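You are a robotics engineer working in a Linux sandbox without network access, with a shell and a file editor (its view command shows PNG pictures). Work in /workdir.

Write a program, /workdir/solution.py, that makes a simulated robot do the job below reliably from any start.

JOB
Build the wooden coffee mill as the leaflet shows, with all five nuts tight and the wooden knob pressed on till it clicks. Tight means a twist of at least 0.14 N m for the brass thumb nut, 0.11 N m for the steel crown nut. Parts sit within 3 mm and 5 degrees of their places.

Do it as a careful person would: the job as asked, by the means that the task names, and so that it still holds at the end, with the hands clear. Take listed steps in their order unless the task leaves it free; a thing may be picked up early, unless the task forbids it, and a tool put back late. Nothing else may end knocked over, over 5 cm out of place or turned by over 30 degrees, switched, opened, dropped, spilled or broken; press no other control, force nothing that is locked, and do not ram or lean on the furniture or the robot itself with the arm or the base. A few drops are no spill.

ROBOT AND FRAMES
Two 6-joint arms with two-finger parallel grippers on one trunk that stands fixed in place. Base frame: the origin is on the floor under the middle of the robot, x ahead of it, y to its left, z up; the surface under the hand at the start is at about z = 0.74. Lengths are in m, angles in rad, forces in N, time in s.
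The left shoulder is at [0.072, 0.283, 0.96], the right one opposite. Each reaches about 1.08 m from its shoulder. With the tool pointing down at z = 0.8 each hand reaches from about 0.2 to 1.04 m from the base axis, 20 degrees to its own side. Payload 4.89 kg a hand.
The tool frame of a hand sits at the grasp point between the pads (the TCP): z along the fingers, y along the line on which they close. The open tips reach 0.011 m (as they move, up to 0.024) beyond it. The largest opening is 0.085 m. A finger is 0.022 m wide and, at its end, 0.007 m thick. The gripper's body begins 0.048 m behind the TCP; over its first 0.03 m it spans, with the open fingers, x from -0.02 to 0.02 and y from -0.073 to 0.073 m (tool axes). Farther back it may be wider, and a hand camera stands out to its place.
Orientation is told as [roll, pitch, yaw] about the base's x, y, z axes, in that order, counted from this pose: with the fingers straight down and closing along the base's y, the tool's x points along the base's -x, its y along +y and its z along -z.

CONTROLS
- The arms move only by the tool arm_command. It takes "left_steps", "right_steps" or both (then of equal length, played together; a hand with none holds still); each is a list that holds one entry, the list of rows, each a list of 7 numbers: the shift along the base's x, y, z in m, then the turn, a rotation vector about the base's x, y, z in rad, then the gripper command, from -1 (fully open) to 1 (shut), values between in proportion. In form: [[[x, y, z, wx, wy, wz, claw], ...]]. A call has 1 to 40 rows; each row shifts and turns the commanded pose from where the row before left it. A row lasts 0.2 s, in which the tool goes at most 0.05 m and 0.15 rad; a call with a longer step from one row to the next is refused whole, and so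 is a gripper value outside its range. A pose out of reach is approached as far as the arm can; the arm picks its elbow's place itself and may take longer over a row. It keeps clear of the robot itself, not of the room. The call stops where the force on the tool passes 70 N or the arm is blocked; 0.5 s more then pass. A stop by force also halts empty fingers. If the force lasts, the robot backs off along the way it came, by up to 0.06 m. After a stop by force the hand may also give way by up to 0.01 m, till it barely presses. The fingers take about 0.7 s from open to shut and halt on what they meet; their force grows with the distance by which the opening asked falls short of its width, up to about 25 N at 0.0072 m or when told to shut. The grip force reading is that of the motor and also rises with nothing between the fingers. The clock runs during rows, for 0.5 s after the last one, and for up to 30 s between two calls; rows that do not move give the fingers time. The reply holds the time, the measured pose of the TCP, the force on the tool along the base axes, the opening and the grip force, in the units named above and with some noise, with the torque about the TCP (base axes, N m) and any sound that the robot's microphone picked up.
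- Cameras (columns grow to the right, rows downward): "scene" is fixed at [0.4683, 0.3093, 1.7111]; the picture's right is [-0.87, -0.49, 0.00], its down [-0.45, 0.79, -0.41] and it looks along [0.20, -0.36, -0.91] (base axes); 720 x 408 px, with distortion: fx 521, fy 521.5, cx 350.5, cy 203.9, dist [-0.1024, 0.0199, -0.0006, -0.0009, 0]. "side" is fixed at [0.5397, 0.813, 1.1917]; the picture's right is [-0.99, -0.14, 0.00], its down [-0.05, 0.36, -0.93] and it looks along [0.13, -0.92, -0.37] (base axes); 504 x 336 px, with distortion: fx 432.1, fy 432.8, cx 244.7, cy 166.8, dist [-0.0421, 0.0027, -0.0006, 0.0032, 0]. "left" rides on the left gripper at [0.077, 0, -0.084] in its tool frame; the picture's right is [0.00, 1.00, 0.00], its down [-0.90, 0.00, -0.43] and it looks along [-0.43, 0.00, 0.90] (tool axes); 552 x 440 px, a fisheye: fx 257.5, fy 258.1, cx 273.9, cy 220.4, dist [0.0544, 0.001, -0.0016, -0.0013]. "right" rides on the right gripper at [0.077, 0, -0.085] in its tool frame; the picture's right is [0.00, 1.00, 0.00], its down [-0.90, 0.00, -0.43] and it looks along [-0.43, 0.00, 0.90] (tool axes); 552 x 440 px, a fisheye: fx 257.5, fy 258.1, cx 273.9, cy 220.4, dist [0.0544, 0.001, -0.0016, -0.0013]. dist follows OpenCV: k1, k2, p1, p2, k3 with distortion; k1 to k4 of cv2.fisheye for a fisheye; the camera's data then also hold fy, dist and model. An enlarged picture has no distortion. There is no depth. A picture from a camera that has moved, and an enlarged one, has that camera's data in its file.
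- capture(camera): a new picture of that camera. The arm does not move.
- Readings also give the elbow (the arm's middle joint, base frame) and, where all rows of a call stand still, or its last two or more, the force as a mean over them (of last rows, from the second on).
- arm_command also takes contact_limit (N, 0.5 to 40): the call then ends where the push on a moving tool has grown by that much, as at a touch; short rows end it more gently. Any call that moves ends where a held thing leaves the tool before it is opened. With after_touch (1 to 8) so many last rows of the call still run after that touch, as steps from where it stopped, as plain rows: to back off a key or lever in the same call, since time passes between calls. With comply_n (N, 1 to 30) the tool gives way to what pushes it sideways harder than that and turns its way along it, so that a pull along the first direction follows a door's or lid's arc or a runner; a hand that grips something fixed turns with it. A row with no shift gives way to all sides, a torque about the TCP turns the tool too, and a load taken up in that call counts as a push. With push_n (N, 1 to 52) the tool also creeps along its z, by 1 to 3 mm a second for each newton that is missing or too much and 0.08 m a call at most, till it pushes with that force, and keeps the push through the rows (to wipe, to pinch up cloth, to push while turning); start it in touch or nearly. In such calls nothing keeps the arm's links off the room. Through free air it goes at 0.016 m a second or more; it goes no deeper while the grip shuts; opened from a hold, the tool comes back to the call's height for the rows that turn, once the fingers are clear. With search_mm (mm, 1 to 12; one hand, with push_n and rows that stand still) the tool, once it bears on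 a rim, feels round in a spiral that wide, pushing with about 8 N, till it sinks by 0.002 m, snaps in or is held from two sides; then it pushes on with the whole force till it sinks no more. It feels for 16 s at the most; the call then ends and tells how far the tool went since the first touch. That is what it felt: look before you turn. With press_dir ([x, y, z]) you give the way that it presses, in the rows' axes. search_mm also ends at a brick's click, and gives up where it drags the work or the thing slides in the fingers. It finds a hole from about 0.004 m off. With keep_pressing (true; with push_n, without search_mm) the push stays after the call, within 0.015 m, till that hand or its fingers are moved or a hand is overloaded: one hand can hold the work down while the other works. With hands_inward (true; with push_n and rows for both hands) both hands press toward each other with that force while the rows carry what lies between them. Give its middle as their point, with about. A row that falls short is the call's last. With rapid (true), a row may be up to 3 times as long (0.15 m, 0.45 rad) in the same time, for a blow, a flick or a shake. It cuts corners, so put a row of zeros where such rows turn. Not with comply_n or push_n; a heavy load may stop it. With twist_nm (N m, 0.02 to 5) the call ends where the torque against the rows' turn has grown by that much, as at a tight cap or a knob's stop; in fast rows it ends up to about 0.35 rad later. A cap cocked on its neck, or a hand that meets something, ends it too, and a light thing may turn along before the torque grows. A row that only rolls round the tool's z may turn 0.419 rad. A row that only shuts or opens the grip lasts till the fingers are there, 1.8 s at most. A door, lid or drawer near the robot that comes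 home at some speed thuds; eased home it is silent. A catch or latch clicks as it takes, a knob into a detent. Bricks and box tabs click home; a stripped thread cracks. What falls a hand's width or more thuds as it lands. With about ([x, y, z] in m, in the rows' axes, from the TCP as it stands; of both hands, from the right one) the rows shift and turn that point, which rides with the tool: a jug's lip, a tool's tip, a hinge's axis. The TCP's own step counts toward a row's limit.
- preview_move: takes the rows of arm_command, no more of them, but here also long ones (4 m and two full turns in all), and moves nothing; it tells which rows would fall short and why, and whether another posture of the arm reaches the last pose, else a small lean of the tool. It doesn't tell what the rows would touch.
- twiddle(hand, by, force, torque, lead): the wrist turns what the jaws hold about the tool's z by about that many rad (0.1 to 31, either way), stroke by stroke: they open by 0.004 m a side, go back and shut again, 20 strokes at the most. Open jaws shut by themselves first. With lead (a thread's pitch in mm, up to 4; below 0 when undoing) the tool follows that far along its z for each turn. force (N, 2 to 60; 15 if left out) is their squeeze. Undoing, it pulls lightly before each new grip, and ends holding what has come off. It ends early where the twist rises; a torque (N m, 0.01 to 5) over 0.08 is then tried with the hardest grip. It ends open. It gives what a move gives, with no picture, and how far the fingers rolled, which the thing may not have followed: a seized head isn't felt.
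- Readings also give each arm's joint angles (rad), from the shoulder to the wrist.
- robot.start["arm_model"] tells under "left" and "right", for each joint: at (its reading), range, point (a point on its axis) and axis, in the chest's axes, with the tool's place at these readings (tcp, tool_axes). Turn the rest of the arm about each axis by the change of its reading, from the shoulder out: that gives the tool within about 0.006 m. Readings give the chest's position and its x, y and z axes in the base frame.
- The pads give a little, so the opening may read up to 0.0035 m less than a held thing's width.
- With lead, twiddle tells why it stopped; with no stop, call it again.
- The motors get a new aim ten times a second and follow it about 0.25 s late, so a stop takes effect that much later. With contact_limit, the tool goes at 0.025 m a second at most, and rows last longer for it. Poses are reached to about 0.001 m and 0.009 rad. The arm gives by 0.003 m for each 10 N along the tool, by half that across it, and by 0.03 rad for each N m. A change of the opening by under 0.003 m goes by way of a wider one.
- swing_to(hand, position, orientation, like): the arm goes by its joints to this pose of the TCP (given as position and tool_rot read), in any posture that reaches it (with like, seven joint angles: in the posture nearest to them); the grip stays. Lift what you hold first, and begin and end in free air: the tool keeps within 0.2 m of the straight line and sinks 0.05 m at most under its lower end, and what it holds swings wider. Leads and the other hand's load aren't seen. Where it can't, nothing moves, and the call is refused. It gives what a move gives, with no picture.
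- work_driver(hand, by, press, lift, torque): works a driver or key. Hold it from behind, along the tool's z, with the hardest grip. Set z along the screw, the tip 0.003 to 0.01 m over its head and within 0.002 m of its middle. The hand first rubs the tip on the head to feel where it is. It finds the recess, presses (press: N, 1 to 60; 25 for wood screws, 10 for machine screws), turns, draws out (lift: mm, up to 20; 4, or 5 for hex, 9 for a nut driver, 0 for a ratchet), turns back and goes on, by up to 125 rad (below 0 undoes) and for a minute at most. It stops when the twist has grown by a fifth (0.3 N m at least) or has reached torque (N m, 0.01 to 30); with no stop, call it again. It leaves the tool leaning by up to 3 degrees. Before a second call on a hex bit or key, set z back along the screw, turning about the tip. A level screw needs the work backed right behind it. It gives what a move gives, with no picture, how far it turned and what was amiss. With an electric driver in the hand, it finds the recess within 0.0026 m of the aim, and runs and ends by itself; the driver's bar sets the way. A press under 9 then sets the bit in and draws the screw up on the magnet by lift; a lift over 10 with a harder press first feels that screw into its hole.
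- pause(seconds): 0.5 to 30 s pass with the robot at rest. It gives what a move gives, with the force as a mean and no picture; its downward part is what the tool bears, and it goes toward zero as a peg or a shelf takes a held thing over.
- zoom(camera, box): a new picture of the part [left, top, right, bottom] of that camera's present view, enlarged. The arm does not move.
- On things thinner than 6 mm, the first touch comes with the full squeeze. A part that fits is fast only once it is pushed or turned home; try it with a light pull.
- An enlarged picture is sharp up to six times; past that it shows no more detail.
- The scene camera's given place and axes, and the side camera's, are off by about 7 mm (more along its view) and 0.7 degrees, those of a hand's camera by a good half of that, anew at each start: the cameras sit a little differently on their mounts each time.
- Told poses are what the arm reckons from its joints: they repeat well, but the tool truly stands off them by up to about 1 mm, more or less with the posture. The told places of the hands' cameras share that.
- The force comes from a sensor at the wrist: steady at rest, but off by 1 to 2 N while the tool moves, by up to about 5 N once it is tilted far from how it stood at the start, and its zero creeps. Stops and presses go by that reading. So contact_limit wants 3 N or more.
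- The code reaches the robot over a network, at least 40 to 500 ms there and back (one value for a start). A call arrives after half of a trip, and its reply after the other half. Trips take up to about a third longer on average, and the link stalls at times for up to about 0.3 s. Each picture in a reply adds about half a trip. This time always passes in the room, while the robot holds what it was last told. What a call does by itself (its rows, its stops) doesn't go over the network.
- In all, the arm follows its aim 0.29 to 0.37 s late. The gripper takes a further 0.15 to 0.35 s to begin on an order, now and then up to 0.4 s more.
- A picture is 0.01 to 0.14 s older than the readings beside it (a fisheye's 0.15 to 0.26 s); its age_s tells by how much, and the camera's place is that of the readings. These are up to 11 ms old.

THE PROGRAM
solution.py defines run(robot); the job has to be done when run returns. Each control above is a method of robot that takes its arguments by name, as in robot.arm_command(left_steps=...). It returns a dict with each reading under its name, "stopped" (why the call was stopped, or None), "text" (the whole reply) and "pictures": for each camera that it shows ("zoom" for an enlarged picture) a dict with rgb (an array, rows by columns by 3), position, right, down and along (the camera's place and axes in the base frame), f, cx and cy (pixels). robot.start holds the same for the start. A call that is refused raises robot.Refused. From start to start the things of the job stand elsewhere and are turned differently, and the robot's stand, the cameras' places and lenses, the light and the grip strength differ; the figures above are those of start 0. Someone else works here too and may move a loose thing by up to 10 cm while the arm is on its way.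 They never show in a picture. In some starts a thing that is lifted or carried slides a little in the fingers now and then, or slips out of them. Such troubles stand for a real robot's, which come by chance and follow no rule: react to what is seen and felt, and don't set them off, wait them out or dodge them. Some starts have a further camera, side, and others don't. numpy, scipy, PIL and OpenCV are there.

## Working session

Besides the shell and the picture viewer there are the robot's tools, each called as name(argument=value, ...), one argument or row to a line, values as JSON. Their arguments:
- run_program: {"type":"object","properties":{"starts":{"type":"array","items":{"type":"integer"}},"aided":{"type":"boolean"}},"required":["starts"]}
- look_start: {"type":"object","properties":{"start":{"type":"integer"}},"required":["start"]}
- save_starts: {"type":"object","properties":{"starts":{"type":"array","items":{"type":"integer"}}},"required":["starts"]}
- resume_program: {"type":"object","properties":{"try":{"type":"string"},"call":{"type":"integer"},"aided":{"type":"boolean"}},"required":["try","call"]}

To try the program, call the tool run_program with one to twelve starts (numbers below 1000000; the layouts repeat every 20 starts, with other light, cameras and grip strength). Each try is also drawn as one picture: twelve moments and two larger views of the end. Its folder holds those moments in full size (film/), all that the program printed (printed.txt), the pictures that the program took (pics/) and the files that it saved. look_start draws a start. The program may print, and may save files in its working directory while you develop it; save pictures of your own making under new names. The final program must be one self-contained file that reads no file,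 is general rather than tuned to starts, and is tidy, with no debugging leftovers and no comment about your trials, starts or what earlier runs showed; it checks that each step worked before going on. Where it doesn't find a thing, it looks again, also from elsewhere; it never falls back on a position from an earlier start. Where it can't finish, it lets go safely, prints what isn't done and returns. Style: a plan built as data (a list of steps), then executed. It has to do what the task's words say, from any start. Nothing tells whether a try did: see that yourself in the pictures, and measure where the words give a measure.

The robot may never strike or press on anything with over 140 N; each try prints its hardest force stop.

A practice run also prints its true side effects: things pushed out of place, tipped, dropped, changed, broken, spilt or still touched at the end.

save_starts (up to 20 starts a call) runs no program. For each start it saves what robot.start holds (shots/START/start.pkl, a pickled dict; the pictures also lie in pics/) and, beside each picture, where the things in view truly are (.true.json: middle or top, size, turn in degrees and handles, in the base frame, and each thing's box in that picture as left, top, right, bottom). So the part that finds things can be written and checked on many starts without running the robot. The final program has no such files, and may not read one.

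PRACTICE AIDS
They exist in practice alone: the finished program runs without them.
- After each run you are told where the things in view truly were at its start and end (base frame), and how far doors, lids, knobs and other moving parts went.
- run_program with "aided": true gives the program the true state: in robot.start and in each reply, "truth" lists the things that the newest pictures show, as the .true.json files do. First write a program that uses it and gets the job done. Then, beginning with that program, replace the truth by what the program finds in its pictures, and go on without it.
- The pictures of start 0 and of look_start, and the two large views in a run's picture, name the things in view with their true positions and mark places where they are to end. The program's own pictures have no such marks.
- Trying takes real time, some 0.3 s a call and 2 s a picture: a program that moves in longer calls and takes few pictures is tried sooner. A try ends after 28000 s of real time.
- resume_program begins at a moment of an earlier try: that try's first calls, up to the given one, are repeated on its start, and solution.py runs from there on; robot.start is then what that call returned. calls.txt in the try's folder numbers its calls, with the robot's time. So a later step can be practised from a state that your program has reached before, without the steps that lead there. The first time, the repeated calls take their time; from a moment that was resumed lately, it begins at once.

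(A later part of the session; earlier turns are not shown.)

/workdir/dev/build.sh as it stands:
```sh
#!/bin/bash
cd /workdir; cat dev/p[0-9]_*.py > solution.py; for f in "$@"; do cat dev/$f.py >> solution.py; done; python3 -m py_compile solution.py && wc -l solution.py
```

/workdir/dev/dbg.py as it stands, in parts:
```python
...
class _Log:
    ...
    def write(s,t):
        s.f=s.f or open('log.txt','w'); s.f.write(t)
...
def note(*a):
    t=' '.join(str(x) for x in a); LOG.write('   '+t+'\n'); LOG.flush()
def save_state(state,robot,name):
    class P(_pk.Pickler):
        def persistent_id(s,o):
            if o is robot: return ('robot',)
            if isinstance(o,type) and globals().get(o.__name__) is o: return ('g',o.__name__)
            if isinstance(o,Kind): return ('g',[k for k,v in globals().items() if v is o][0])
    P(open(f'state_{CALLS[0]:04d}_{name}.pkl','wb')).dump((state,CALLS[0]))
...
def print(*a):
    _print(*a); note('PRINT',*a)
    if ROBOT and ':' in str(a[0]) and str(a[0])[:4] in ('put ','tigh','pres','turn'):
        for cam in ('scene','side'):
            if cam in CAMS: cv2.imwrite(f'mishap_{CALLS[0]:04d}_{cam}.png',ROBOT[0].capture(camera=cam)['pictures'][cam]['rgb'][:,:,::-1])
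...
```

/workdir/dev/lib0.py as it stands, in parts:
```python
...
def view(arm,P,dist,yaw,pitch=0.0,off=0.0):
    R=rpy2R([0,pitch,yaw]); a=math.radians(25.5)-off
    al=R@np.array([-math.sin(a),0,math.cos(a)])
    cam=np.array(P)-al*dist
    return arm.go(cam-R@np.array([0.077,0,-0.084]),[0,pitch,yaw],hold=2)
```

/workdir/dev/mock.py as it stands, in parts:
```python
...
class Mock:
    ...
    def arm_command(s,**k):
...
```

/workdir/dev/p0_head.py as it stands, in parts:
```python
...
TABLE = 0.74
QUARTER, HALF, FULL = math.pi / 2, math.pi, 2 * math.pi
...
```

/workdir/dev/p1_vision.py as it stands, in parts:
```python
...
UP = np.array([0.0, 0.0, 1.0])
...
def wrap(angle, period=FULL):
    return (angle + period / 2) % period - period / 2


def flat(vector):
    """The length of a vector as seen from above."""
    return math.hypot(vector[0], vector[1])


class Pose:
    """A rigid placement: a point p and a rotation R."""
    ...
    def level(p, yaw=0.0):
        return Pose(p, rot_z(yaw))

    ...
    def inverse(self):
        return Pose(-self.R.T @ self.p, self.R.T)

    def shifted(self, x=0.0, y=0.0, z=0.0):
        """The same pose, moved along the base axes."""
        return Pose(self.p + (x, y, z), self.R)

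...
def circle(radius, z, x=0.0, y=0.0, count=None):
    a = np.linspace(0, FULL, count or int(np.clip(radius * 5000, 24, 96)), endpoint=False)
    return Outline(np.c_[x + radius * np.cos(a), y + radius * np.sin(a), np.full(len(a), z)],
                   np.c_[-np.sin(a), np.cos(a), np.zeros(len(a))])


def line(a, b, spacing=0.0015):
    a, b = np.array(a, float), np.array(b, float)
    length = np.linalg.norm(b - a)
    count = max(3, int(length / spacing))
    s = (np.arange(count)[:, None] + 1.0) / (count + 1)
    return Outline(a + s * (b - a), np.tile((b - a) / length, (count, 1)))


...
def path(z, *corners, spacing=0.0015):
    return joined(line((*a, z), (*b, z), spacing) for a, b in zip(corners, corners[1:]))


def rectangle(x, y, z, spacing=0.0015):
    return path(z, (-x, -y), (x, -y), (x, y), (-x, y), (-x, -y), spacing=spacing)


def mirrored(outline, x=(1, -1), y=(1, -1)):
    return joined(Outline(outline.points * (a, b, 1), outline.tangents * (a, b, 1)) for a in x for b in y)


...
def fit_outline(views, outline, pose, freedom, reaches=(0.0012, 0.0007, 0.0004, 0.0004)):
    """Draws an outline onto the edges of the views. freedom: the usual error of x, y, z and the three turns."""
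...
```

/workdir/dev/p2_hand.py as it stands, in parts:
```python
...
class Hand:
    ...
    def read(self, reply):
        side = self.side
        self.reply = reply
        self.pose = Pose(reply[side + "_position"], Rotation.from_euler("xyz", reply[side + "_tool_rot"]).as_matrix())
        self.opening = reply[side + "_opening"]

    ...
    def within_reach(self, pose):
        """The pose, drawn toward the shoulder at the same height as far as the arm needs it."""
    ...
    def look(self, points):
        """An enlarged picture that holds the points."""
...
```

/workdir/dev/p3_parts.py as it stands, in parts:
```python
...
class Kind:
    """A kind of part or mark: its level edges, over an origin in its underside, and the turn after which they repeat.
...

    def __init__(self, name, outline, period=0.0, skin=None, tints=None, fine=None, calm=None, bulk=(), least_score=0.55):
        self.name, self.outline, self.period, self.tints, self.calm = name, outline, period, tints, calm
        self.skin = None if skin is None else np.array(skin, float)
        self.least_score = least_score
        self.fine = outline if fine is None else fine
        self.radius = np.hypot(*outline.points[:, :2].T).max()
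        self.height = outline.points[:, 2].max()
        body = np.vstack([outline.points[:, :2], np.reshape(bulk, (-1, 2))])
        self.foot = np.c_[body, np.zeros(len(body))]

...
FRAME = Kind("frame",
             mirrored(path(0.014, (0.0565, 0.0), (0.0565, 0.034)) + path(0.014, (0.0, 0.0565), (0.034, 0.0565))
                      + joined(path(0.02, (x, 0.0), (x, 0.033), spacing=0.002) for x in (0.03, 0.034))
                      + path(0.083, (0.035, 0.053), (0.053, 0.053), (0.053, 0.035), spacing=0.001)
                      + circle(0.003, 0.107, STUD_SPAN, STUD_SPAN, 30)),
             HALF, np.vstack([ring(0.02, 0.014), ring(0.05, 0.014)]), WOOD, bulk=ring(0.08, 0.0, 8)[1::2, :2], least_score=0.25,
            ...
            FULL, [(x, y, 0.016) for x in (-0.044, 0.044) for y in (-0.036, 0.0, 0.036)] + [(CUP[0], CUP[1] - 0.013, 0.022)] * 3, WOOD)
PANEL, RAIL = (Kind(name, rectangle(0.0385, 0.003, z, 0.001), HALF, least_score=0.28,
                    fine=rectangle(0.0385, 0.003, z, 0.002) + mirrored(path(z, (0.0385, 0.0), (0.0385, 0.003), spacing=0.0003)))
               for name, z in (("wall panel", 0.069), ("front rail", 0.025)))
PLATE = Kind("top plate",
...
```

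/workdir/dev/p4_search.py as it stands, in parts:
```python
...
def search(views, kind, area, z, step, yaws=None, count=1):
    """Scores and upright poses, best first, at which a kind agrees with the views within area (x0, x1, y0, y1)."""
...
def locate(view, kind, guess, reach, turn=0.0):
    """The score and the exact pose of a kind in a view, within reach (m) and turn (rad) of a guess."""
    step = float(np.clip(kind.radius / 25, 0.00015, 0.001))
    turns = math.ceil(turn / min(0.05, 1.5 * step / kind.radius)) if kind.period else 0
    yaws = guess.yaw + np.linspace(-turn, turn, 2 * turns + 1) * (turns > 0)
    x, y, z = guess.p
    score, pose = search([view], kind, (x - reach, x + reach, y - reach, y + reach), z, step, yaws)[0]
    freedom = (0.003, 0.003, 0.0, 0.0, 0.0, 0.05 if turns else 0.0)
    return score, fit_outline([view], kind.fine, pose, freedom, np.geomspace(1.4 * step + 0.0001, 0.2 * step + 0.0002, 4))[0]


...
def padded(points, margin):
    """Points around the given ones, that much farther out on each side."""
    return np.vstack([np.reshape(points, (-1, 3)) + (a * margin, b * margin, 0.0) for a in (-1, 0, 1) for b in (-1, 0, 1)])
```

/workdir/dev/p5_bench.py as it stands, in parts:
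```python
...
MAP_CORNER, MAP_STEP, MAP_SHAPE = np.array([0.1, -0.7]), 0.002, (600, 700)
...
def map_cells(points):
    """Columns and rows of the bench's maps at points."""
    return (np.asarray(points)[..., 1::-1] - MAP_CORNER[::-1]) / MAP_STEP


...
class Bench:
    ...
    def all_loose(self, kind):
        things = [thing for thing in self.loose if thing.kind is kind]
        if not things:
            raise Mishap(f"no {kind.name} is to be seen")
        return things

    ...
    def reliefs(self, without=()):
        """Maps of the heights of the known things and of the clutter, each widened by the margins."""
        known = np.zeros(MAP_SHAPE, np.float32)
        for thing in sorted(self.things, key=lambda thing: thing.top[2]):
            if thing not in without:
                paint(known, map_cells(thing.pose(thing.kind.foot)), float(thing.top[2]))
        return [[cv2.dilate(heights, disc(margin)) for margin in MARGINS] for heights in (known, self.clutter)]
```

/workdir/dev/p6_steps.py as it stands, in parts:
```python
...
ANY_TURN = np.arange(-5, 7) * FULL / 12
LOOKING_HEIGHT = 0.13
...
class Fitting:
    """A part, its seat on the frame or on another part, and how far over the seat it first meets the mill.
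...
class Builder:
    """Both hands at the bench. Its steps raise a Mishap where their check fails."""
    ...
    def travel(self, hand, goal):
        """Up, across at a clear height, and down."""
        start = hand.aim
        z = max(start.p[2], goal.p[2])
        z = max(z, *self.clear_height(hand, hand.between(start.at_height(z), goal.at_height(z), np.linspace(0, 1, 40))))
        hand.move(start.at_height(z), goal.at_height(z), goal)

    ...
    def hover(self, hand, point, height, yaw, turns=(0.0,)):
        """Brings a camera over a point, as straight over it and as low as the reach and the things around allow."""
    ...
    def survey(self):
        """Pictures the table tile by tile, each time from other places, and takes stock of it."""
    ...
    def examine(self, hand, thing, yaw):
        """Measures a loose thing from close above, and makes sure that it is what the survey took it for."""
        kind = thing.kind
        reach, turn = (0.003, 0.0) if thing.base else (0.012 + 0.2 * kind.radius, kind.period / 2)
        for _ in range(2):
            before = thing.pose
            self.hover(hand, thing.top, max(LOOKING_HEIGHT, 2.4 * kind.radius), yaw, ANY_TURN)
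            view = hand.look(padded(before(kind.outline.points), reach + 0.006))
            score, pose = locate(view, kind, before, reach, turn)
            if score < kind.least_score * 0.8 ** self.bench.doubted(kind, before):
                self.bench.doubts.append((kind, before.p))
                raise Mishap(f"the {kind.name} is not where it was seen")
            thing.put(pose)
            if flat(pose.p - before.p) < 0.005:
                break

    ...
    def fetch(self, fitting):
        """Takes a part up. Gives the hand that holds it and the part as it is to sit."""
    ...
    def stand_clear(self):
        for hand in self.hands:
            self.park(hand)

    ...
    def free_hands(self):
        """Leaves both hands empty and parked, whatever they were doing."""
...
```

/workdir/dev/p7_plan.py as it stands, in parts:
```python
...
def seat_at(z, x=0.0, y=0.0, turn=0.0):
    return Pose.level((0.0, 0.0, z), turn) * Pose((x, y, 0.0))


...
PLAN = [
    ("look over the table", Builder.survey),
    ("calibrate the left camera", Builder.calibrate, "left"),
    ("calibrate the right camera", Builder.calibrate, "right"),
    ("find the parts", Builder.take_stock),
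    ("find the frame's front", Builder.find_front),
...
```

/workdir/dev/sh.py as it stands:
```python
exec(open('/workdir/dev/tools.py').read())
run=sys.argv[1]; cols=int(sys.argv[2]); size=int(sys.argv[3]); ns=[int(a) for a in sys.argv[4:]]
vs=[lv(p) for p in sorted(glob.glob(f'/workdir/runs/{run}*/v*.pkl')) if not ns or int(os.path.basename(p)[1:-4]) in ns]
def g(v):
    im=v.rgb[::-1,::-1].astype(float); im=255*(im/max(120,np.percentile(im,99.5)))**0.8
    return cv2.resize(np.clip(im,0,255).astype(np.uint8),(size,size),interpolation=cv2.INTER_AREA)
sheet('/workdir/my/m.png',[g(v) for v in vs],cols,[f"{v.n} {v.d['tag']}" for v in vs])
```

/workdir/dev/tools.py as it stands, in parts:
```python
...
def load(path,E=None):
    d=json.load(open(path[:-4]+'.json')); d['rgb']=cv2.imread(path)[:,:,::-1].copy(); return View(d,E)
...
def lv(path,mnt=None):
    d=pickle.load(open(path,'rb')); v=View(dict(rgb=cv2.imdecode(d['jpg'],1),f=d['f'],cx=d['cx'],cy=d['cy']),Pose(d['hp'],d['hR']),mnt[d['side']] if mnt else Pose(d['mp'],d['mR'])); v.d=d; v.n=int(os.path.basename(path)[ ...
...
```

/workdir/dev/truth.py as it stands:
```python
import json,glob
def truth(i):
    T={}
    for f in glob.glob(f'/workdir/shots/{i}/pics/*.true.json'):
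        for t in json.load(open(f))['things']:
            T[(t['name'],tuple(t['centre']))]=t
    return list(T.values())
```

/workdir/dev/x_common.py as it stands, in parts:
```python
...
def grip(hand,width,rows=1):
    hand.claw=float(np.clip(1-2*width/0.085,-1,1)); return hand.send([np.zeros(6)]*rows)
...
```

View /workdir/my/m.png

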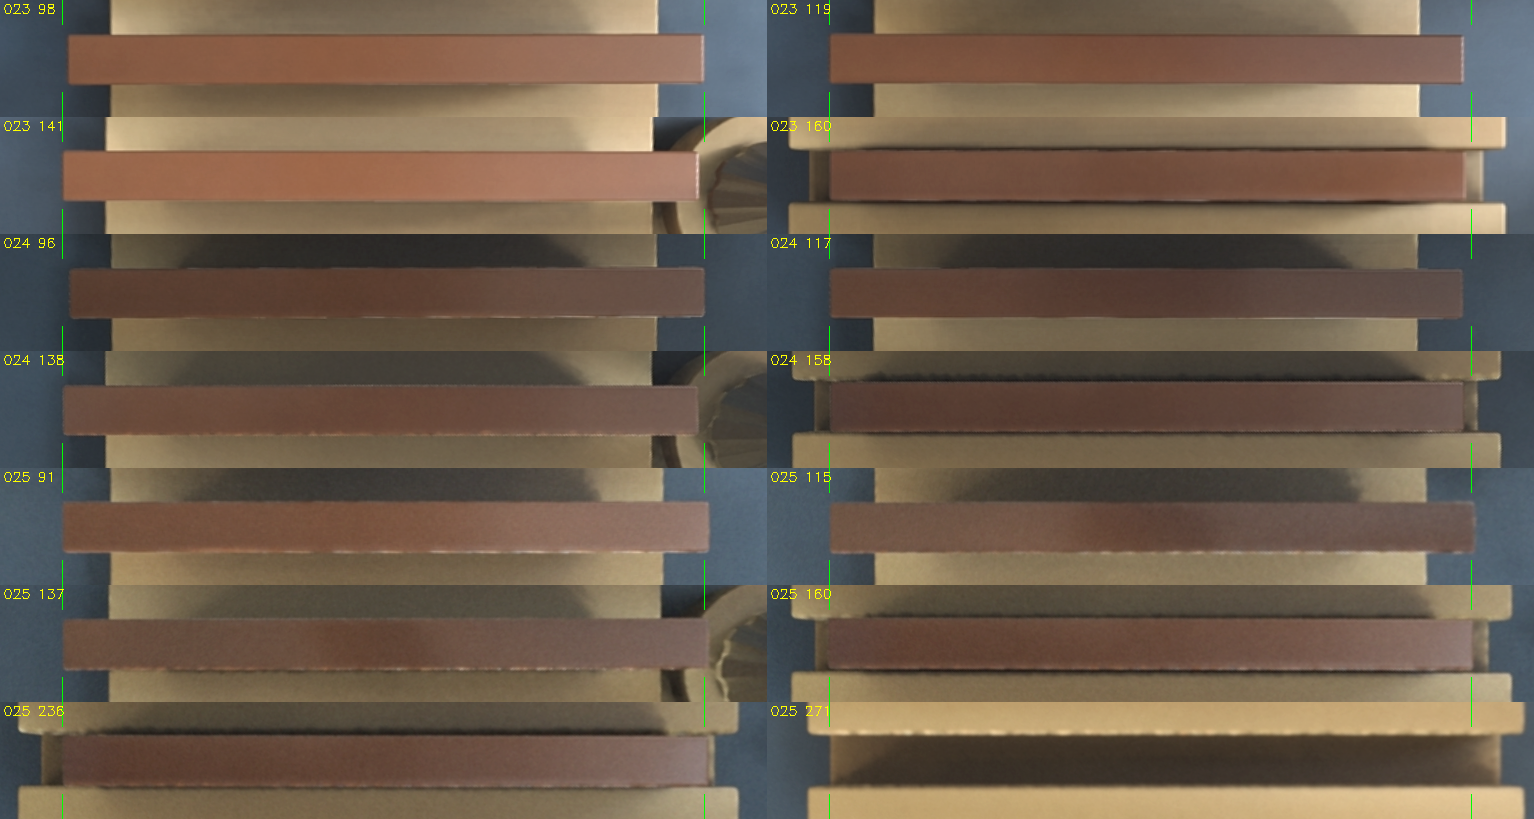

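```bash
cd /workdir; python3 - <<'P'
import re
s=open('dev/p4_search.py').read()
s=s.replace('''    freedom = (0.003, 0.003, 0.0, 0.0, 0.0, 0.05 if turns else 0.0)
    return score, fit_outline([view], kind.fine, pose, freedom, np.geomspace(1.4 * step + 0.0001, 0.2 * step + 0.0002, 4))[0]
''','''    freedom = (0.003, 0.003, 0.003, 0.0, 0.0, 0.05 if turns else 0.0)
    pose = fit_outline([view], kind.fine, pose, freedom, np.geomspace(1.4 * step + 0.0001, 0.2 * step + 0.0002, 4))[0]
    ray = pose(kind.fine.points.mean(0)) - view.camera.p
    return score, pose.shifted(*(ray * (z - pose.p[2]) / ray[2]))
''')
open('dev/p4_search.py','w').write(s)
P
cat > dev/t.py <<'P'
exec(open('/workdir/dev/tools.py').read())
import re
KN={}
for k,v in list(globals().items()):
    if isinstance(v,Kind): KN.setdefault(v.name,[]).append(v)
def board(name,z,ends,calm):
    o=rectangle(0.0385,0.003,z,0.002)+mirrored(path(z,(0.0385,0.0),(0.0385,0.003),spacing=ends))
    return Kind(name,o,HALF,calm=mirrored(line((0.028,0.0,z),(0.0365,0.0,z),0.001),y=(1,)).points if calm else None)
KN['wall panel']=[board('wall panel',0.069,0.0003,1)]; KN['front rail']=[board('front rail',0.025,0.0003,1)]
for run in ('023','024','025'):
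    d=glob.glob(f'/workdir/runs/{run}*')[0]
    for l in open(d+'/log.txt'):
        m=re.search(r'locate (.+) v(\d+) score (\S+) at \[ *(\S+) +(\S+?) *\] yaw (\S+) moved \[ *(\S+) +(\S+?) *\] (\S+)',l)
        if m and int(m[2])>58 and m[1]!='mill':
            K=KN[m[1]][0]; z={'wall panel':.746,'front rail':.746,'spindle':.751}.get(m[1],.74)
            old=Pose.level((float(m[4]),float(m[5]),z),math.radians(float(m[6])))
            g=old.shifted(-float(m[7])/1000,-float(m[8])/1000)
            s,p=locate(lv(f'{d}/v{int(m[2]):04d}.pkl'),K,g,0.003+np.abs([float(m[7]),float(m[8])]).max()/1000,0.05 if K.period and z!=.746 else 0); e=(old.inverse()*p).p*1000
            if np.abs(e).max()>0.25 or z==.746: print(run,m[2],m[1],m[3],f'{s:.2f} ({e[0]:.1f},{e[1]:.1f}) {math.degrees(wrap(p.yaw-old.yaw)):.1f}', ((g.inverse()*p).p*1000).round(1))
P
python3 dev/t.py
```

```text
023 98 wall panel 0.55 0.48 (0.3,-0.0) 0.0 [0.5 0.5 0. ]
023 119 wall panel 0.53 0.44 (-0.5,0.0) 0.0 [-0.2  0.5  0. ]
023 139 rack 0.77 0.76 (-0.1,-0.3) -0.0 [-0.3 -0.3  0. ]
023 141 wall panel 0.54 0.52 (-0.3,0.0) 0.0 [-0.   0.6  0. ]
023 158 rack 0.79 0.79 (-0.3,0.1) -0.2 [-1.4  0.8  0. ]
023 160 front rail 0.46 0.30 (-0.5,0.2) 0.0 [0.9 0.6 0. ]
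023 220 nut on its stud 0.63 0.63 (-0.2,0.4) 0.0 [-0.2  0.4  0. ]
024 73 drawer 0.79 0.79 (-0.1,0.4) -0.2 [ 0.1 -0.3  0. ]
024 96 wall panel 0.56 0.50 (-0.4,-0.0) 0.0 [0.5 0.3 0. ]
024 115 rack 0.75 0.75 (0.1,0.4) -0.0 [-0.1 -0.4  0. ]
024 117 wall panel 0.60 0.56 (-0.5,0.0) 0.0 [0.7 1.1 0. ]
024 136 rack 0.73 0.75 (-0.1,0.3) 0.0 [0.  0.8 0. ]
024 138 wall panel 0.50 0.45 (-0.3,0.0) 0.0 [0.5 0.7 0. ]
024 156 rack 0.76 0.78 (0.1,0.5) 0.0 [-0.  1.  0.]
024 158 front rail 0.55 0.37 (0.3,0.1) 0.0 [ 1.  -0.3  0. ]
024 218 nut on its stud 0.57 0.61 (-0.3,0.0) 0.0 [ 0.  -0.2  0. ]
024 276 nut on its stud 0.55 0.57 (-0.4,0.1) 0.0 [ 0.1 -0.1  0. ]
024 330 nut on its stud 0.53 0.50 (0.3,-0.2) 0.0 [-0.1  0.2  0. ]
024 385 nut on its stud 0.58 0.59 (-0.2,0.3) 0.0 [ 0.1 -0.2  0. ]
024 446 rack 0.81 0.79 (-0.0,-0.3) -0.1 [ 0.  -0.4  0. ]
024 466 hopper 0.84 0.84 (0.5,-0.0) -0.2 [-0.  -0.8  0. ]
024 622 knob 0.68 0.67 (0.3,-0.1) 0.0 [ 0.1 -0.7  0. ]
024 644 knob on the crank 0.55 0.55 (0.3,-0.1) 0.0 [0.6 1.1 0. ]
025 68 drawer 0.78 0.79 (0.0,0.4) -0.0 [-1.3  0.5  0. ]
025 76 posts 0.51 0.46 (-0.1,0.5) 0.1 [0.3 0.2 0. ]
025 89 rack 0.76 0.77 (-0.4,-0.4) 0.1 [-2.3 -0.   0. ]
025 91 wall panel 0.53 0.49 (0.3,-0.1) 0.0 [0.1 0.4 0. ]
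025 115 wall panel 0.61 0.41 (0.2,-0.0) 0.0 [-0.   0.5  0. ]
025 135 rack 0.76 0.76 (0.3,0.2) -0.0 [0.  0.3 0. ]
025 137 wall panel 0.45 0.39 (0.3,0.0) 0.0 [0.  0.7 0. ]
025 158 rack 0.82 0.83 (0.4,0.3) -0.1 [0.3 0.3 0. ]
025 160 front rail 0.51 0.25 (1.5,-0.0) 0.0 [-1.6  0.4  0. ]
025 168 posts 0.52 0.49 (0.1,0.3) 0.0 [-0.2  0.1  0. ]
025 178 posts 0.51 0.50 (0.1,0.4) 0.1 [-0.1  0.5  0. ]
025 189 posts 0.50 0.47 (0.0,0.4) 0.0 [ 0.1 -4.5  0. ]
025 234 rack 0.81 0.80 (0.4,0.3) -0.0 [-1.4  0.7  0. ]
025 236 front rail 0.51 0.24 (3.3,-0.0) 0.0 [1.  0.3 0. ]
025 271 front rail 0.51 0.06 (0.3,0.0) 0.0 [-1.1 -0.1  0. ]
```

```bash
cd /workdir; cat > dev/t2.py <<'P'
exec(open('/workdir/dev/tools.py').read())
import re
KN={}
for k,v in list(globals().items()):
    if isinstance(v,Kind): KN.setdefault(v.name,[]).append(v)
for run in ('023','024','025'):
    d=glob.glob(f'/workdir/runs/{run}*')[0]; out={}
    for l in open(d+'/log.txt'):
        if 'mount [' in l: print(run,l.strip())
        m=re.search(r'locate (.+) v(\d+) score (\S+) at \[ *(\S+) +(\S+?) *\] yaw (\S+) moved \[ *(\S+) +(\S+?) *\] (\S+)',l)
        if m and int(m[2])>58 and m[1] in ('frame','rack','top plate','drawer','posts','wall panel','front rail','hopper','ring burr'):
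            K=KN[m[1]][0]; z={'wall panel':.746,'front rail':.746,'spindle':.751}.get(m[1],.74)
            old=Pose.level((float(m[4]),float(m[5]),z),math.radians(float(m[6])))
            v=lv(f'{d}/v{int(m[2]):04d}.pkl')
            p,s=fit_outline([v],K.fine,old,(0.003,0.003,0.005,0,0,0.05),(0.0015,0.001,0.0007,0.0004))
            out.setdefault((v.d['side'],m[1]),[]).append(round((p.p[2]-z)*1000,1))
    for k in sorted(out): print('  ',k,out[k], 'h',)
P
python3 dev/t2.py
```

```text
023 mount [-6.4493 -0.9225 -2.0028 -0.1747  0.0931 -0.0934]
023 mount [-3.703   1.6223 -4.4576 10.4513  1.7054 -6.4924]
   ('left', 'drawer') [np.float64(0.1)] h
   ('left', 'frame') [np.float64(0.2)] h
   ('left', 'front rail') [np.float64(-1.9)] h
   ('left', 'posts') [np.float64(-0.2), np.float64(0.2), np.float64(0.1), np.float64(0.2), np.float64(0.3), np.float64(0.4)] h
   ('left', 'rack') [np.float64(-0.8), np.float64(-0.4), np.float64(-0.7), np.float64(-1.1)] h
   ('left', 'top plate') [np.float64(-1.2)] h
   ('left', 'wall panel') [np.float64(-1.1), np.float64(-1.4), np.float64(-1.0)] h
024 mount [ 3.5859  0.9741 -7.8964  4.8907 -5.3586 -1.0268]
024 mount [ 2.8999 -1.6331 -6.3113  1.3301  3.3835 10.2466]
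   ('left', 'drawer') [np.float64(-1.4)] h
   ('left', 'front rail') [np.float64(1.3)] h
   ('left', 'posts') [np.float64(-0.7), np.float64(-0.8), np.float64(-0.4), np.float64(-1.1), np.float64(-0.5)] h
   ('left', 'rack') [np.float64(-1.1), np.float64(-1.6), np.float64(-1.3), np.float64(-1.8)] h
   ('left', 'wall panel') [np.float64(-1.3), np.float64(-1.7), np.float64(-1.2)] h
   ('right', 'drawer') [np.float64(-0.4), np.float64(0.1)] h
   ('right', 'frame') [np.float64(0.2)] h
   ('right', 'hopper') [np.float64(-2.0)] h
   ('right', 'posts') [np.float64(0.4)] h
   ('right', 'rack') [np.float64(-0.7)] h
   ('right', 'ring burr') [np.float64(-1.4)] h
   ('right', 'top plate') [np.float64(-0.1)] h
025 mount [ -1.188    0.4837  -6.1875 -10.2247  10.2389  -2.4136]
025 mount [-1.4563 -2.9208 -1.4026 -3.8957  2.3297  5.1259]
   ('left', 'drawer') [np.float64(1.3)] h
   ('left', 'front rail') [np.float64(0.9), np.float64(0.7)] h
   ('left', 'posts') [np.float64(1.8), np.float64(1.7), np.float64(1.7), np.float64(2.0), np.float64(1.7), np.float64(1.7), np.float64(2.1)] h
   ('left', 'rack') [np.float64(0.8), np.float64(0.5), np.float64(0.9), np.float64(1.2), np.float64(1.1)] h
   ('left', 'wall panel') [np.float64(0.9), np.float64(0.7), np.float64(1.1)] h
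   ('right', 'frame') [np.float64(0.7)] h
   ('right', 'front rail') [np.float64(1.1)] h
   ('right', 'rack') [np.float64(0.1)] h
```

```bash
cd /workdir; sed -i 's|step = float(np.clip(kind.radius / 25, 0.00015, 0.001))|step = float(np.clip(min(kind.radius / 25, reach / 6), 0.00015, 0.001))|' dev/p4_search.py; cat > dev/t.py <<'P'
exec(open('/workdir/dev/tools.py').read())
import re
def cases():
    for run,lay in (('023',2),('024',3),('025',12)):
        d=glob.glob(f'/workdir/runs/{run}*')[0]
        for l in open(d+'/log.txt'):
            m=re.search(r'locate (wall panel|front rail) v(\d+) score (\S+) at \[ *(\S+) +(\S+) *\] yaw (\S+) moved \[ *(\S+) +(\S+) *\]',l)
            if m:
                K=PANEL if 'wall' in m[1] else RAIL
                p=np.array([float(m[4]),float(m[5].rstrip(']'))])-np.array([float(m[7]),float(m[8].rstrip(']'))])/1000
                yield run,int(m[2]),K,lv(f'{d}/v{int(m[2]):04d}.pkl'),Pose.level((*p,0.746),math.radians(float(m[6])))
def board(name,z,ends,calm):
    o=rectangle(0.0382,0.003,z,0.002)+mirrored(path(z,(0.0382,0.0),(0.0382,0.003),spacing=ends))
    return Kind(name,o,HALF,calm=mirrored(line((0.03,0.0,z),(0.037,0.0,z),0.0005),y=(1,)).points if calm else None)
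rng=np.random.default_rng(0)
for run,n,K,v,g in cases():
    out=[]
    for K2 in (board('a',K.height,0.0003,0),board('a',K.height,0.0003,1)):
        R=[]
        for _ in range(8):
            s,p=locate(v,K2,g.shifted(*rng.uniform(-0.001,0.001,2)),0.003); R.append([s,*((g.inverse()*p).p[:2]*1000)])
        R=np.array(R); out.append(f'{R[:,0].min():.2f} x {R[:,1].min():.1f}..{R[:,1].max():.1f} y {R[:,2].mean():.1f}')
    print(run,n,K.name,*out,sep='   ')
P
python3 dev/t.py
```

```text
023   98   wall panel   0.62 x 0.5..0.5 y 0.5   0.57 x 0.5..0.5 y 0.5
023   119   wall panel   0.63 x -0.2..-0.2 y 0.5   0.56 x -0.2..-0.2 y 0.5
023   141   wall panel   0.62 x -0.0..-0.0 y 0.6   0.59 x -0.0..-0.0 y 0.6
023   160   front rail   0.52 x 0.9..0.9 y 0.4   0.44 x 0.9..0.9 y 0.5
024   96   wall panel   0.60 x 0.5..0.5 y 0.3   0.54 x 0.5..0.5 y 0.3
024   117   wall panel   0.63 x 0.7..0.7 y 1.1   0.60 x 0.7..0.7 y 1.1
024   138   wall panel   0.57 x 0.5..0.5 y 0.6   0.54 x 0.5..0.5 y 0.6
024   158   front rail   0.47 x -1.3..0.7 y -0.5   0.39 x -0.6..0.7 y -0.5
025   91   wall panel   0.50 x 0.1..0.1 y 0.4   0.44 x 0.1..0.1 y 0.4
025   115   wall panel   0.60 x -0.1..-0.1 y 0.5   0.48 x -0.1..-0.1 y 0.5
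025   137   wall panel   0.40 x 0.0..0.5 y 0.7   0.36 x -0.7..0.0 y 0.8
025   160   front rail   0.44 x 0.0..2.3 y 0.4   0.34 x -1.9..0.0 y 0.4
025   236   front rail   0.42 x -2.6..0.4 y 0.1   0.28 x 0.4..0.4 y 0.2
025   271   front rail   0.48 x -1.9..2.8 y -0.1   0.16 x 2.3..2.8 y -0.1
```

```bash
cd /workdir; sed -i 's|lv(f.{d}/v{int(m\[2\]):04d}.pkl.)|lv(f"{d}/v{int(m[2])-2:04d}.pkl")|' dev/t.py; python3 dev/t.py
```

```text
023   98   wall panel   0.55 x 0.2..0.2 y 0.6   0.50 x 0.2..0.2 y 0.6
023   119   wall panel   0.55 x -0.3..-0.3 y 0.6   0.47 x -0.3..-0.3 y 0.6
023   141   wall panel   0.48 x 0.2..0.2 y 0.6   0.43 x 0.2..0.2 y 0.6
023   160   front rail   0.57 x 0.8..0.8 y 0.2   0.54 x 0.8..0.8 y 0.2
024   96   wall panel   0.51 x 0.4..0.4 y 0.9   0.47 x 0.4..0.4 y 0.9
024   117   wall panel   0.60 x 0.5..0.5 y 1.1   0.54 x 0.5..0.5 y 1.1
024   138   wall panel   0.59 x 0.2..0.2 y 0.5   0.53 x 0.2..0.2 y 0.5
024   158   front rail   0.57 x 0.3..0.3 y 0.8   0.54 x 0.3..0.3 y 0.8
025   91   wall panel   0.43 x 0.1..0.1 y 0.3   0.34 x 0.1..0.1 y 0.3
025   115   wall panel   0.52 x 0.1..0.1 y 0.6   0.42 x 0.1..0.1 y 0.6
025   137   wall panel   0.46 x -0.4..0.2 y 0.9   0.41 x -0.4..0.2 y 0.9
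025   160   front rail   0.45 x 0.1..0.2 y 0.0   0.38 x 0.1..0.1 y 0.0
025   236   front rail   0.49 x 1.1..1.1 y -0.5   0.45 x 1.1..1.1 y -0.5
025   271   front rail   0.25 x -4.7..3.4 y 3.3   0.03 x -0.4..3.4 y 2.6
```

```bash
cd /workdir; python3 - <<'P'
s=open('dev/p3_parts.py').read()
s=s.replace('''PANEL, RAIL = (Kind(name, rectangle(0.0385, 0.003, z, 0.001), HALF, least_score=0.28,
                    fine=rectangle(0.0385, 0.003, z, 0.002) + mirrored(path(z, (0.0385, 0.0), (0.0385, 0.003), spacing=0.0003)))
''','''PANEL, RAIL = (Kind(name, rectangle(0.0382, 0.003, z, 0.002) + mirrored(path(z, (0.0382, 0.0), (0.0382, 0.003), spacing=0.0003)), HALF,
                    calm=mirrored(path(z, (0.03, 0.0), (0.037, 0.0), spacing=0.0005), y=(1,)).points, least_score=0.22, distance=0.22)
''')
s=s.replace('''bulk=(), least_score=0.55):''','''bulk=(), least_score=0.55,
                 distance=0.13):''')
s=s.replace('''        self.height = outline.points[:, 2].max()
''','''        self.height = outline.points[:, 2].max()
        self.distance = max(distance, 2.4 * self.radius)
''')
open('dev/p3_parts.py','w').write(s)
s=open('dev/p6_steps.py').read()
s=s.replace("max(LOOKING_HEIGHT, 2.4 * kind.radius)","kind.distance")
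open('dev/p6_steps.py','w').write(s)
P
cat > dev/cfg.py <<'P'
def drops(b):
    taken=[]
    fits=[s[2] for s in PLAN if s[1] is Builder.mount]
    for n,f in enumerate(fits):
        TAG[0]='drop '+f.kind.name
        try:
            thing=b.bench.all_loose(f.kind)[0]
            if f.on is not FRAME: f=Fitting(f.kind,f.grip,seat_at(0.16),f.entry)
            hand,_=b.fetch(f)
        except Mishap as e:
            print('skip',f.kind.name,e); b.free_hands(); continue
        known,clutter=b.bench.reliefs()
        occ=np.uint8((known[0]>0)|(clutter[0]>0))
        for p,r in taken: cv2.circle(occ,tuple(int(v) for v in map_cells(p)),int(r/MAP_STEP),1,-1)
        room=cv2.distanceTransform(1-occ,cv2.DIST_L2,5)*MAP_STEP
        X,Y=np.meshgrid(*(MAP_CORNER[k]+MAP_STEP*np.arange(MAP_SHAPE[k]) for k in (0,1)),indexing='ij')
        r=max(f.kind.radius,f.kind.height/2)+0.01
        cost=-np.minimum(room,r+0.04)*8+np.hypot(X-thing.pose.p[0],Y-thing.pose.p[1])+9*((X<0.36)|(X>0.82)|(Y>0.33)|(Y<-0.25))
        i=np.unravel_index(cost.argmin(),cost.shape); spot=np.array([X[i],Y[i],TABLE]); taken.append((spot,r))
        a=n*2.4; d=np.array([math.cos(a),math.sin(a),0])
        pose=Pose.level(spot-d*0.14+UP*0.11,thing.pose.yaw)*hand.load.held.inverse()
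        b.travel(hand,hand.within_reach(pose))
        rows=[[*(d*s),0,0,0,c] for s,c in ((0.022,1),(0.045,1),(0.045,1),(0.045,-0.6 if f.grip.width<0.04 else -1),(0.022,-0.6 if f.grip.width<0.04 else -1))]
        rows=[[float(v) for v in r_] for r_ in rows]
        hand.read(b.robot.arm_command(**{hand.side+'_steps':[rows]})); hand.claw=rows[-1][6]; hand.aim=hand.pose; hand.load=None
        b.hover(hand,spot,0.3,hand.pose.yaw,ANY_TURN); hand.look(padded(spot,0.11))
        note('DROP',f.kind.name,spot.round(3),d.round(2),room[i].round(3),[(t['name'],t['centre']) for t in b.robot.truth if flat(np.array(t['centre'])-spot)<0.12])
    b.stand_clear(); TAG[0]='after'
    save_state((b,5),b.robot,'dropped')
    b.survey()
CFG=dict(attempts=1,last=5,after=drops)
P
dev/build.sh dbg cfg
```

```text
1525 solution.py
```

run_program(
  starts=[23],
  aided=true,
)

```text
start 23: the program ran to its end; ended at 812 s after 346 calls; force stops 0; side effects: none; picture: runs/026_start23/film.png
truly, at the start (base frame, m): mill frame middle [0.57, -0.083, 0.794], turned -90.0 degrees; grounds drawer middle [0.512, 0.101, 0.761], turned 71.0 degrees; mill wall panel middle [0.676, 0.12, 0.781], turned -105.0 degrees; mill wall panel middle [0.711, 0.11, 0.781], turned -105.0 degrees; mill wall panel middle [0.745, 0.101, 0.781], turned -105.0 degrees; mill front rail middle [0.641, 0.129, 0.759], turned -105.0 degrees; mill top plate middle [0.707, -0.085, 0.745], turned -92.0 degrees; steel ring burr middle [0.617, -0.264, 0.752], turned -75.0 degrees; burr spindle middle [0.724, 0.036, 0.806], turned -105.0 degrees; copper bean hopper middle [0.646, -0.398, 0.76], turned 7.0 degrees; steel spacer middle [0.722, -0.387, 0.746], turned -29.0 degrees; notched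 grind wheel middle [0.382, -0.183, 0.744], turned 55.0 degrees; black lock ring middle [0.433, -0.321, 0.744], turned -39.0 degrees; mill crank arm middle [0.535, -0.235, 0.753], turned -103.0 degrees; brass thumb nut middle [0.383, 0.005, 0.746], turned 69.0 degrees; brass thumb nut middle [0.484, -0.42, 0.746], turned 69.0 degrees
truly, at the end (base frame, m): mill frame middle [0.57, -0.083, 0.794], turned -90.0 degrees; grounds drawer middle [0.515, 0.101, 0.761], turned 78.0 degrees; mill wall panel middle [0.298, 0.147, 0.743], turned -105.0 degrees; mill wall panel middle [0.599, 0.05, 0.752], turned -159.0 degrees; mill wall panel middle [0.886, 0.162, 0.743], turned -100.0 degrees; mill front rail middle [0.571, 0.166, 0.753], turned -107.0 degrees; mill top plate middle [0.732, -0.096, 0.745], turned -86.0 degrees; steel ring burr middle [0.613, -0.248, 0.752], turned -72.0 degrees; burr spindle middle [0.784, 0.124, 0.747], turned 160.0 degrees; copper bean hopper middle [0.405, -0.256, 0.76], turned 6.0 degrees; steel spacer middle [0.784, -0.258, 0.746], turned -64.0 degrees; notched grind wheel middle [0.346, -0.113, 0.744], turned 62.0 degrees; black lock ring middle [0.358, -0.084, 0.744], turned -34.0 degrees; mill crank arm middle [0.539, -0.222, 0.753], turned -175.0 degrees; brass thumb nut middle [0.398, 0.016, 0.746], turned 69.0 degrees; brass thumb nut middle [0.468, -0.141, 0.75], turned 105.0 degrees

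real 833 s, calls 346, sim 791.6 00:24:06
```

```bash
cd /workdir; grep 'DROP\|skip' runs/026*/log.txt | cut -c1-260; python3 - <<'P'
import re,subprocess
n=0;L=[]
for l in open('/workdir/runs/026_start23/log.txt'):
    m=re.match(r'#(\d+)',l)
    if m: n=int(m[1])
    if 'DROP' in l: L.append(n+1)
print(L)
subprocess.run(['python3','dev/sh.py','026','5','380',*map(str,L)])
P
```

```text
   DROP drawer [0.502 0.092 0.74 ] [1. 0. 0.] 0.11 [('grounds drawer', [0.516, 0.101, 0.761])]
   DROP wall panel [0.36  0.124 0.74 ] [-0.74  0.68  0.  ] 0.077 [('mill wall panel', [0.298, 0.147, 0.743])]
   DROP wall panel [0.606 0.028 0.74 ] [ 0.09 -1.    0.  ] 0.051 [('mill frame', [0.57, -0.083, 0.794]), ('grounds drawer', [0.515, 0.101, 0.761]), ('mill wall panel', [0.599, 0.05, 0.752]), ('mill front rail', [0.644, 0.14, 0.759]), ('burr spindle', [0.724, 0
   DROP wall panel [0.82  0.152 0.74 ] [0.61 0.79 0.  ] 0.05 [('mill wall panel', [0.886, 0.162, 0.743])]
   DROP front rail [0.59  0.162 0.74 ] [-0.98 -0.17  0.  ] 0.04 [('grounds drawer', [0.515, 0.101, 0.761]), ('mill wall panel', [0.599, 0.05, 0.752]), ('mill front rail', [0.571, 0.166, 0.753])]
   DROP top plate [ 0.71  -0.086  0.74 ] [ 0.84 -0.54  0.  ] 0.082 [('mill top plate', [0.732, -0.096, 0.745])]
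   DROP thumb nut [ 0.462 -0.174  0.74 ] [-0.26  0.97  0.  ] 0.058 [('notched grind wheel', [0.382, -0.183, 0.744]), ('mill crank arm', [0.535, -0.235, 0.753]), ('brass thumb nut', [0.468, -0.141, 0.75])]
   DROP thumb nut [ 0.45  -0.022  0.74 ] [-0.46 -0.89  0.  ] 0.055 [('brass thumb nut', [0.383, 0.005, 0.746])]
   DROP thumb nut [0.376 0.01  0.74 ] [0.94 0.34 0.  ] 0.061 [('brass thumb nut', [0.398, 0.016, 0.746])]
   DROP thumb nut [ 0.7   -0.234  0.74 ] [-0.92  0.38  0.  ] 0.062 [('steel ring burr', [0.617, -0.264, 0.752])]
   DROP ring burr [ 0.614 -0.25   0.74 ] [ 0.42 -0.91  0.  ] 0.068 [('steel ring burr', [0.613, -0.248, 0.752]), ('mill crank arm', [0.535, -0.235, 0.753])]
   DROP spindle [0.764 0.018 0.74 ] [0.3  0.95 0.  ] 0.026 [('mill top plate', [0.732, -0.096, 0.745]), ('burr spindle', [0.784, 0.124, 0.747])]
   DROP hopper [ 0.414 -0.25   0.74 ] [-0.86 -0.5   0.  ] 0.05 [('copper bean hopper', [0.405, -0.254, 0.76]), ('notched grind wheel', [0.382, -0.183, 0.744]), ('black lock ring', [0.433, -0.321, 0.744])]
   DROP spacer [ 0.756 -0.25   0.74 ] [ 0.98 -0.21  0.  ] 0.038 [('steel spacer', [0.784, -0.258, 0.746])]
   DROP grind wheel [ 0.368 -0.142  0.74 ] [-0.58  0.82  0.  ] 0.07 [('copper bean hopper', [0.405, -0.256, 0.76]), ('notched grind wheel', [0.346, -0.112, 0.744]), ('brass thumb nut', [0.468, -0.141, 0.75])]
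   DROP lock ring [ 0.36  -0.062  0.74 ] [-0.13 -0.99  0.  ] 0.054 [('notched grind wheel', [0.346, -0.113, 0.744]), ('black lock ring', [0.358, -0.084, 0.744]), ('brass thumb nut', [0.398, 0.016, 0.746])]
   DROP crank [ 0.536 -0.2    0.74 ] [0.76 0.64 0.  ] 0.058 [('steel ring burr', [0.613, -0.248, 0.752]), ('mill crank arm', [0.539, -0.222, 0.753]), ('brass thumb nut', [0.468, -0.141, 0.75])]
   DROP crown nut [ 0.426 -0.136  0.74 ] [-1.    0.04  0.  ] 0.031 [('notched grind wheel', [0.346, -0.113, 0.744]), ('black lock ring', [0.358, -0.084, 0.744]), ('brass thumb nut', [0.468, -0.141, 0.75])]
   DROP knob [ 0.466 -0.084  0.74 ] [ 0.71 -0.7   0.  ] 0.044 [('mill frame', [0.57, -0.083, 0.794]), ('black lock ring', [0.358, -0.084, 0.744]), ('brass thumb nut', [0.468, -0.141, 0.75])]
[83, 100, 115, 130, 144, 158, 170, 182, 196, 210, 224, 239, 251, 264, 276, 289, 301, 314, 326]
```

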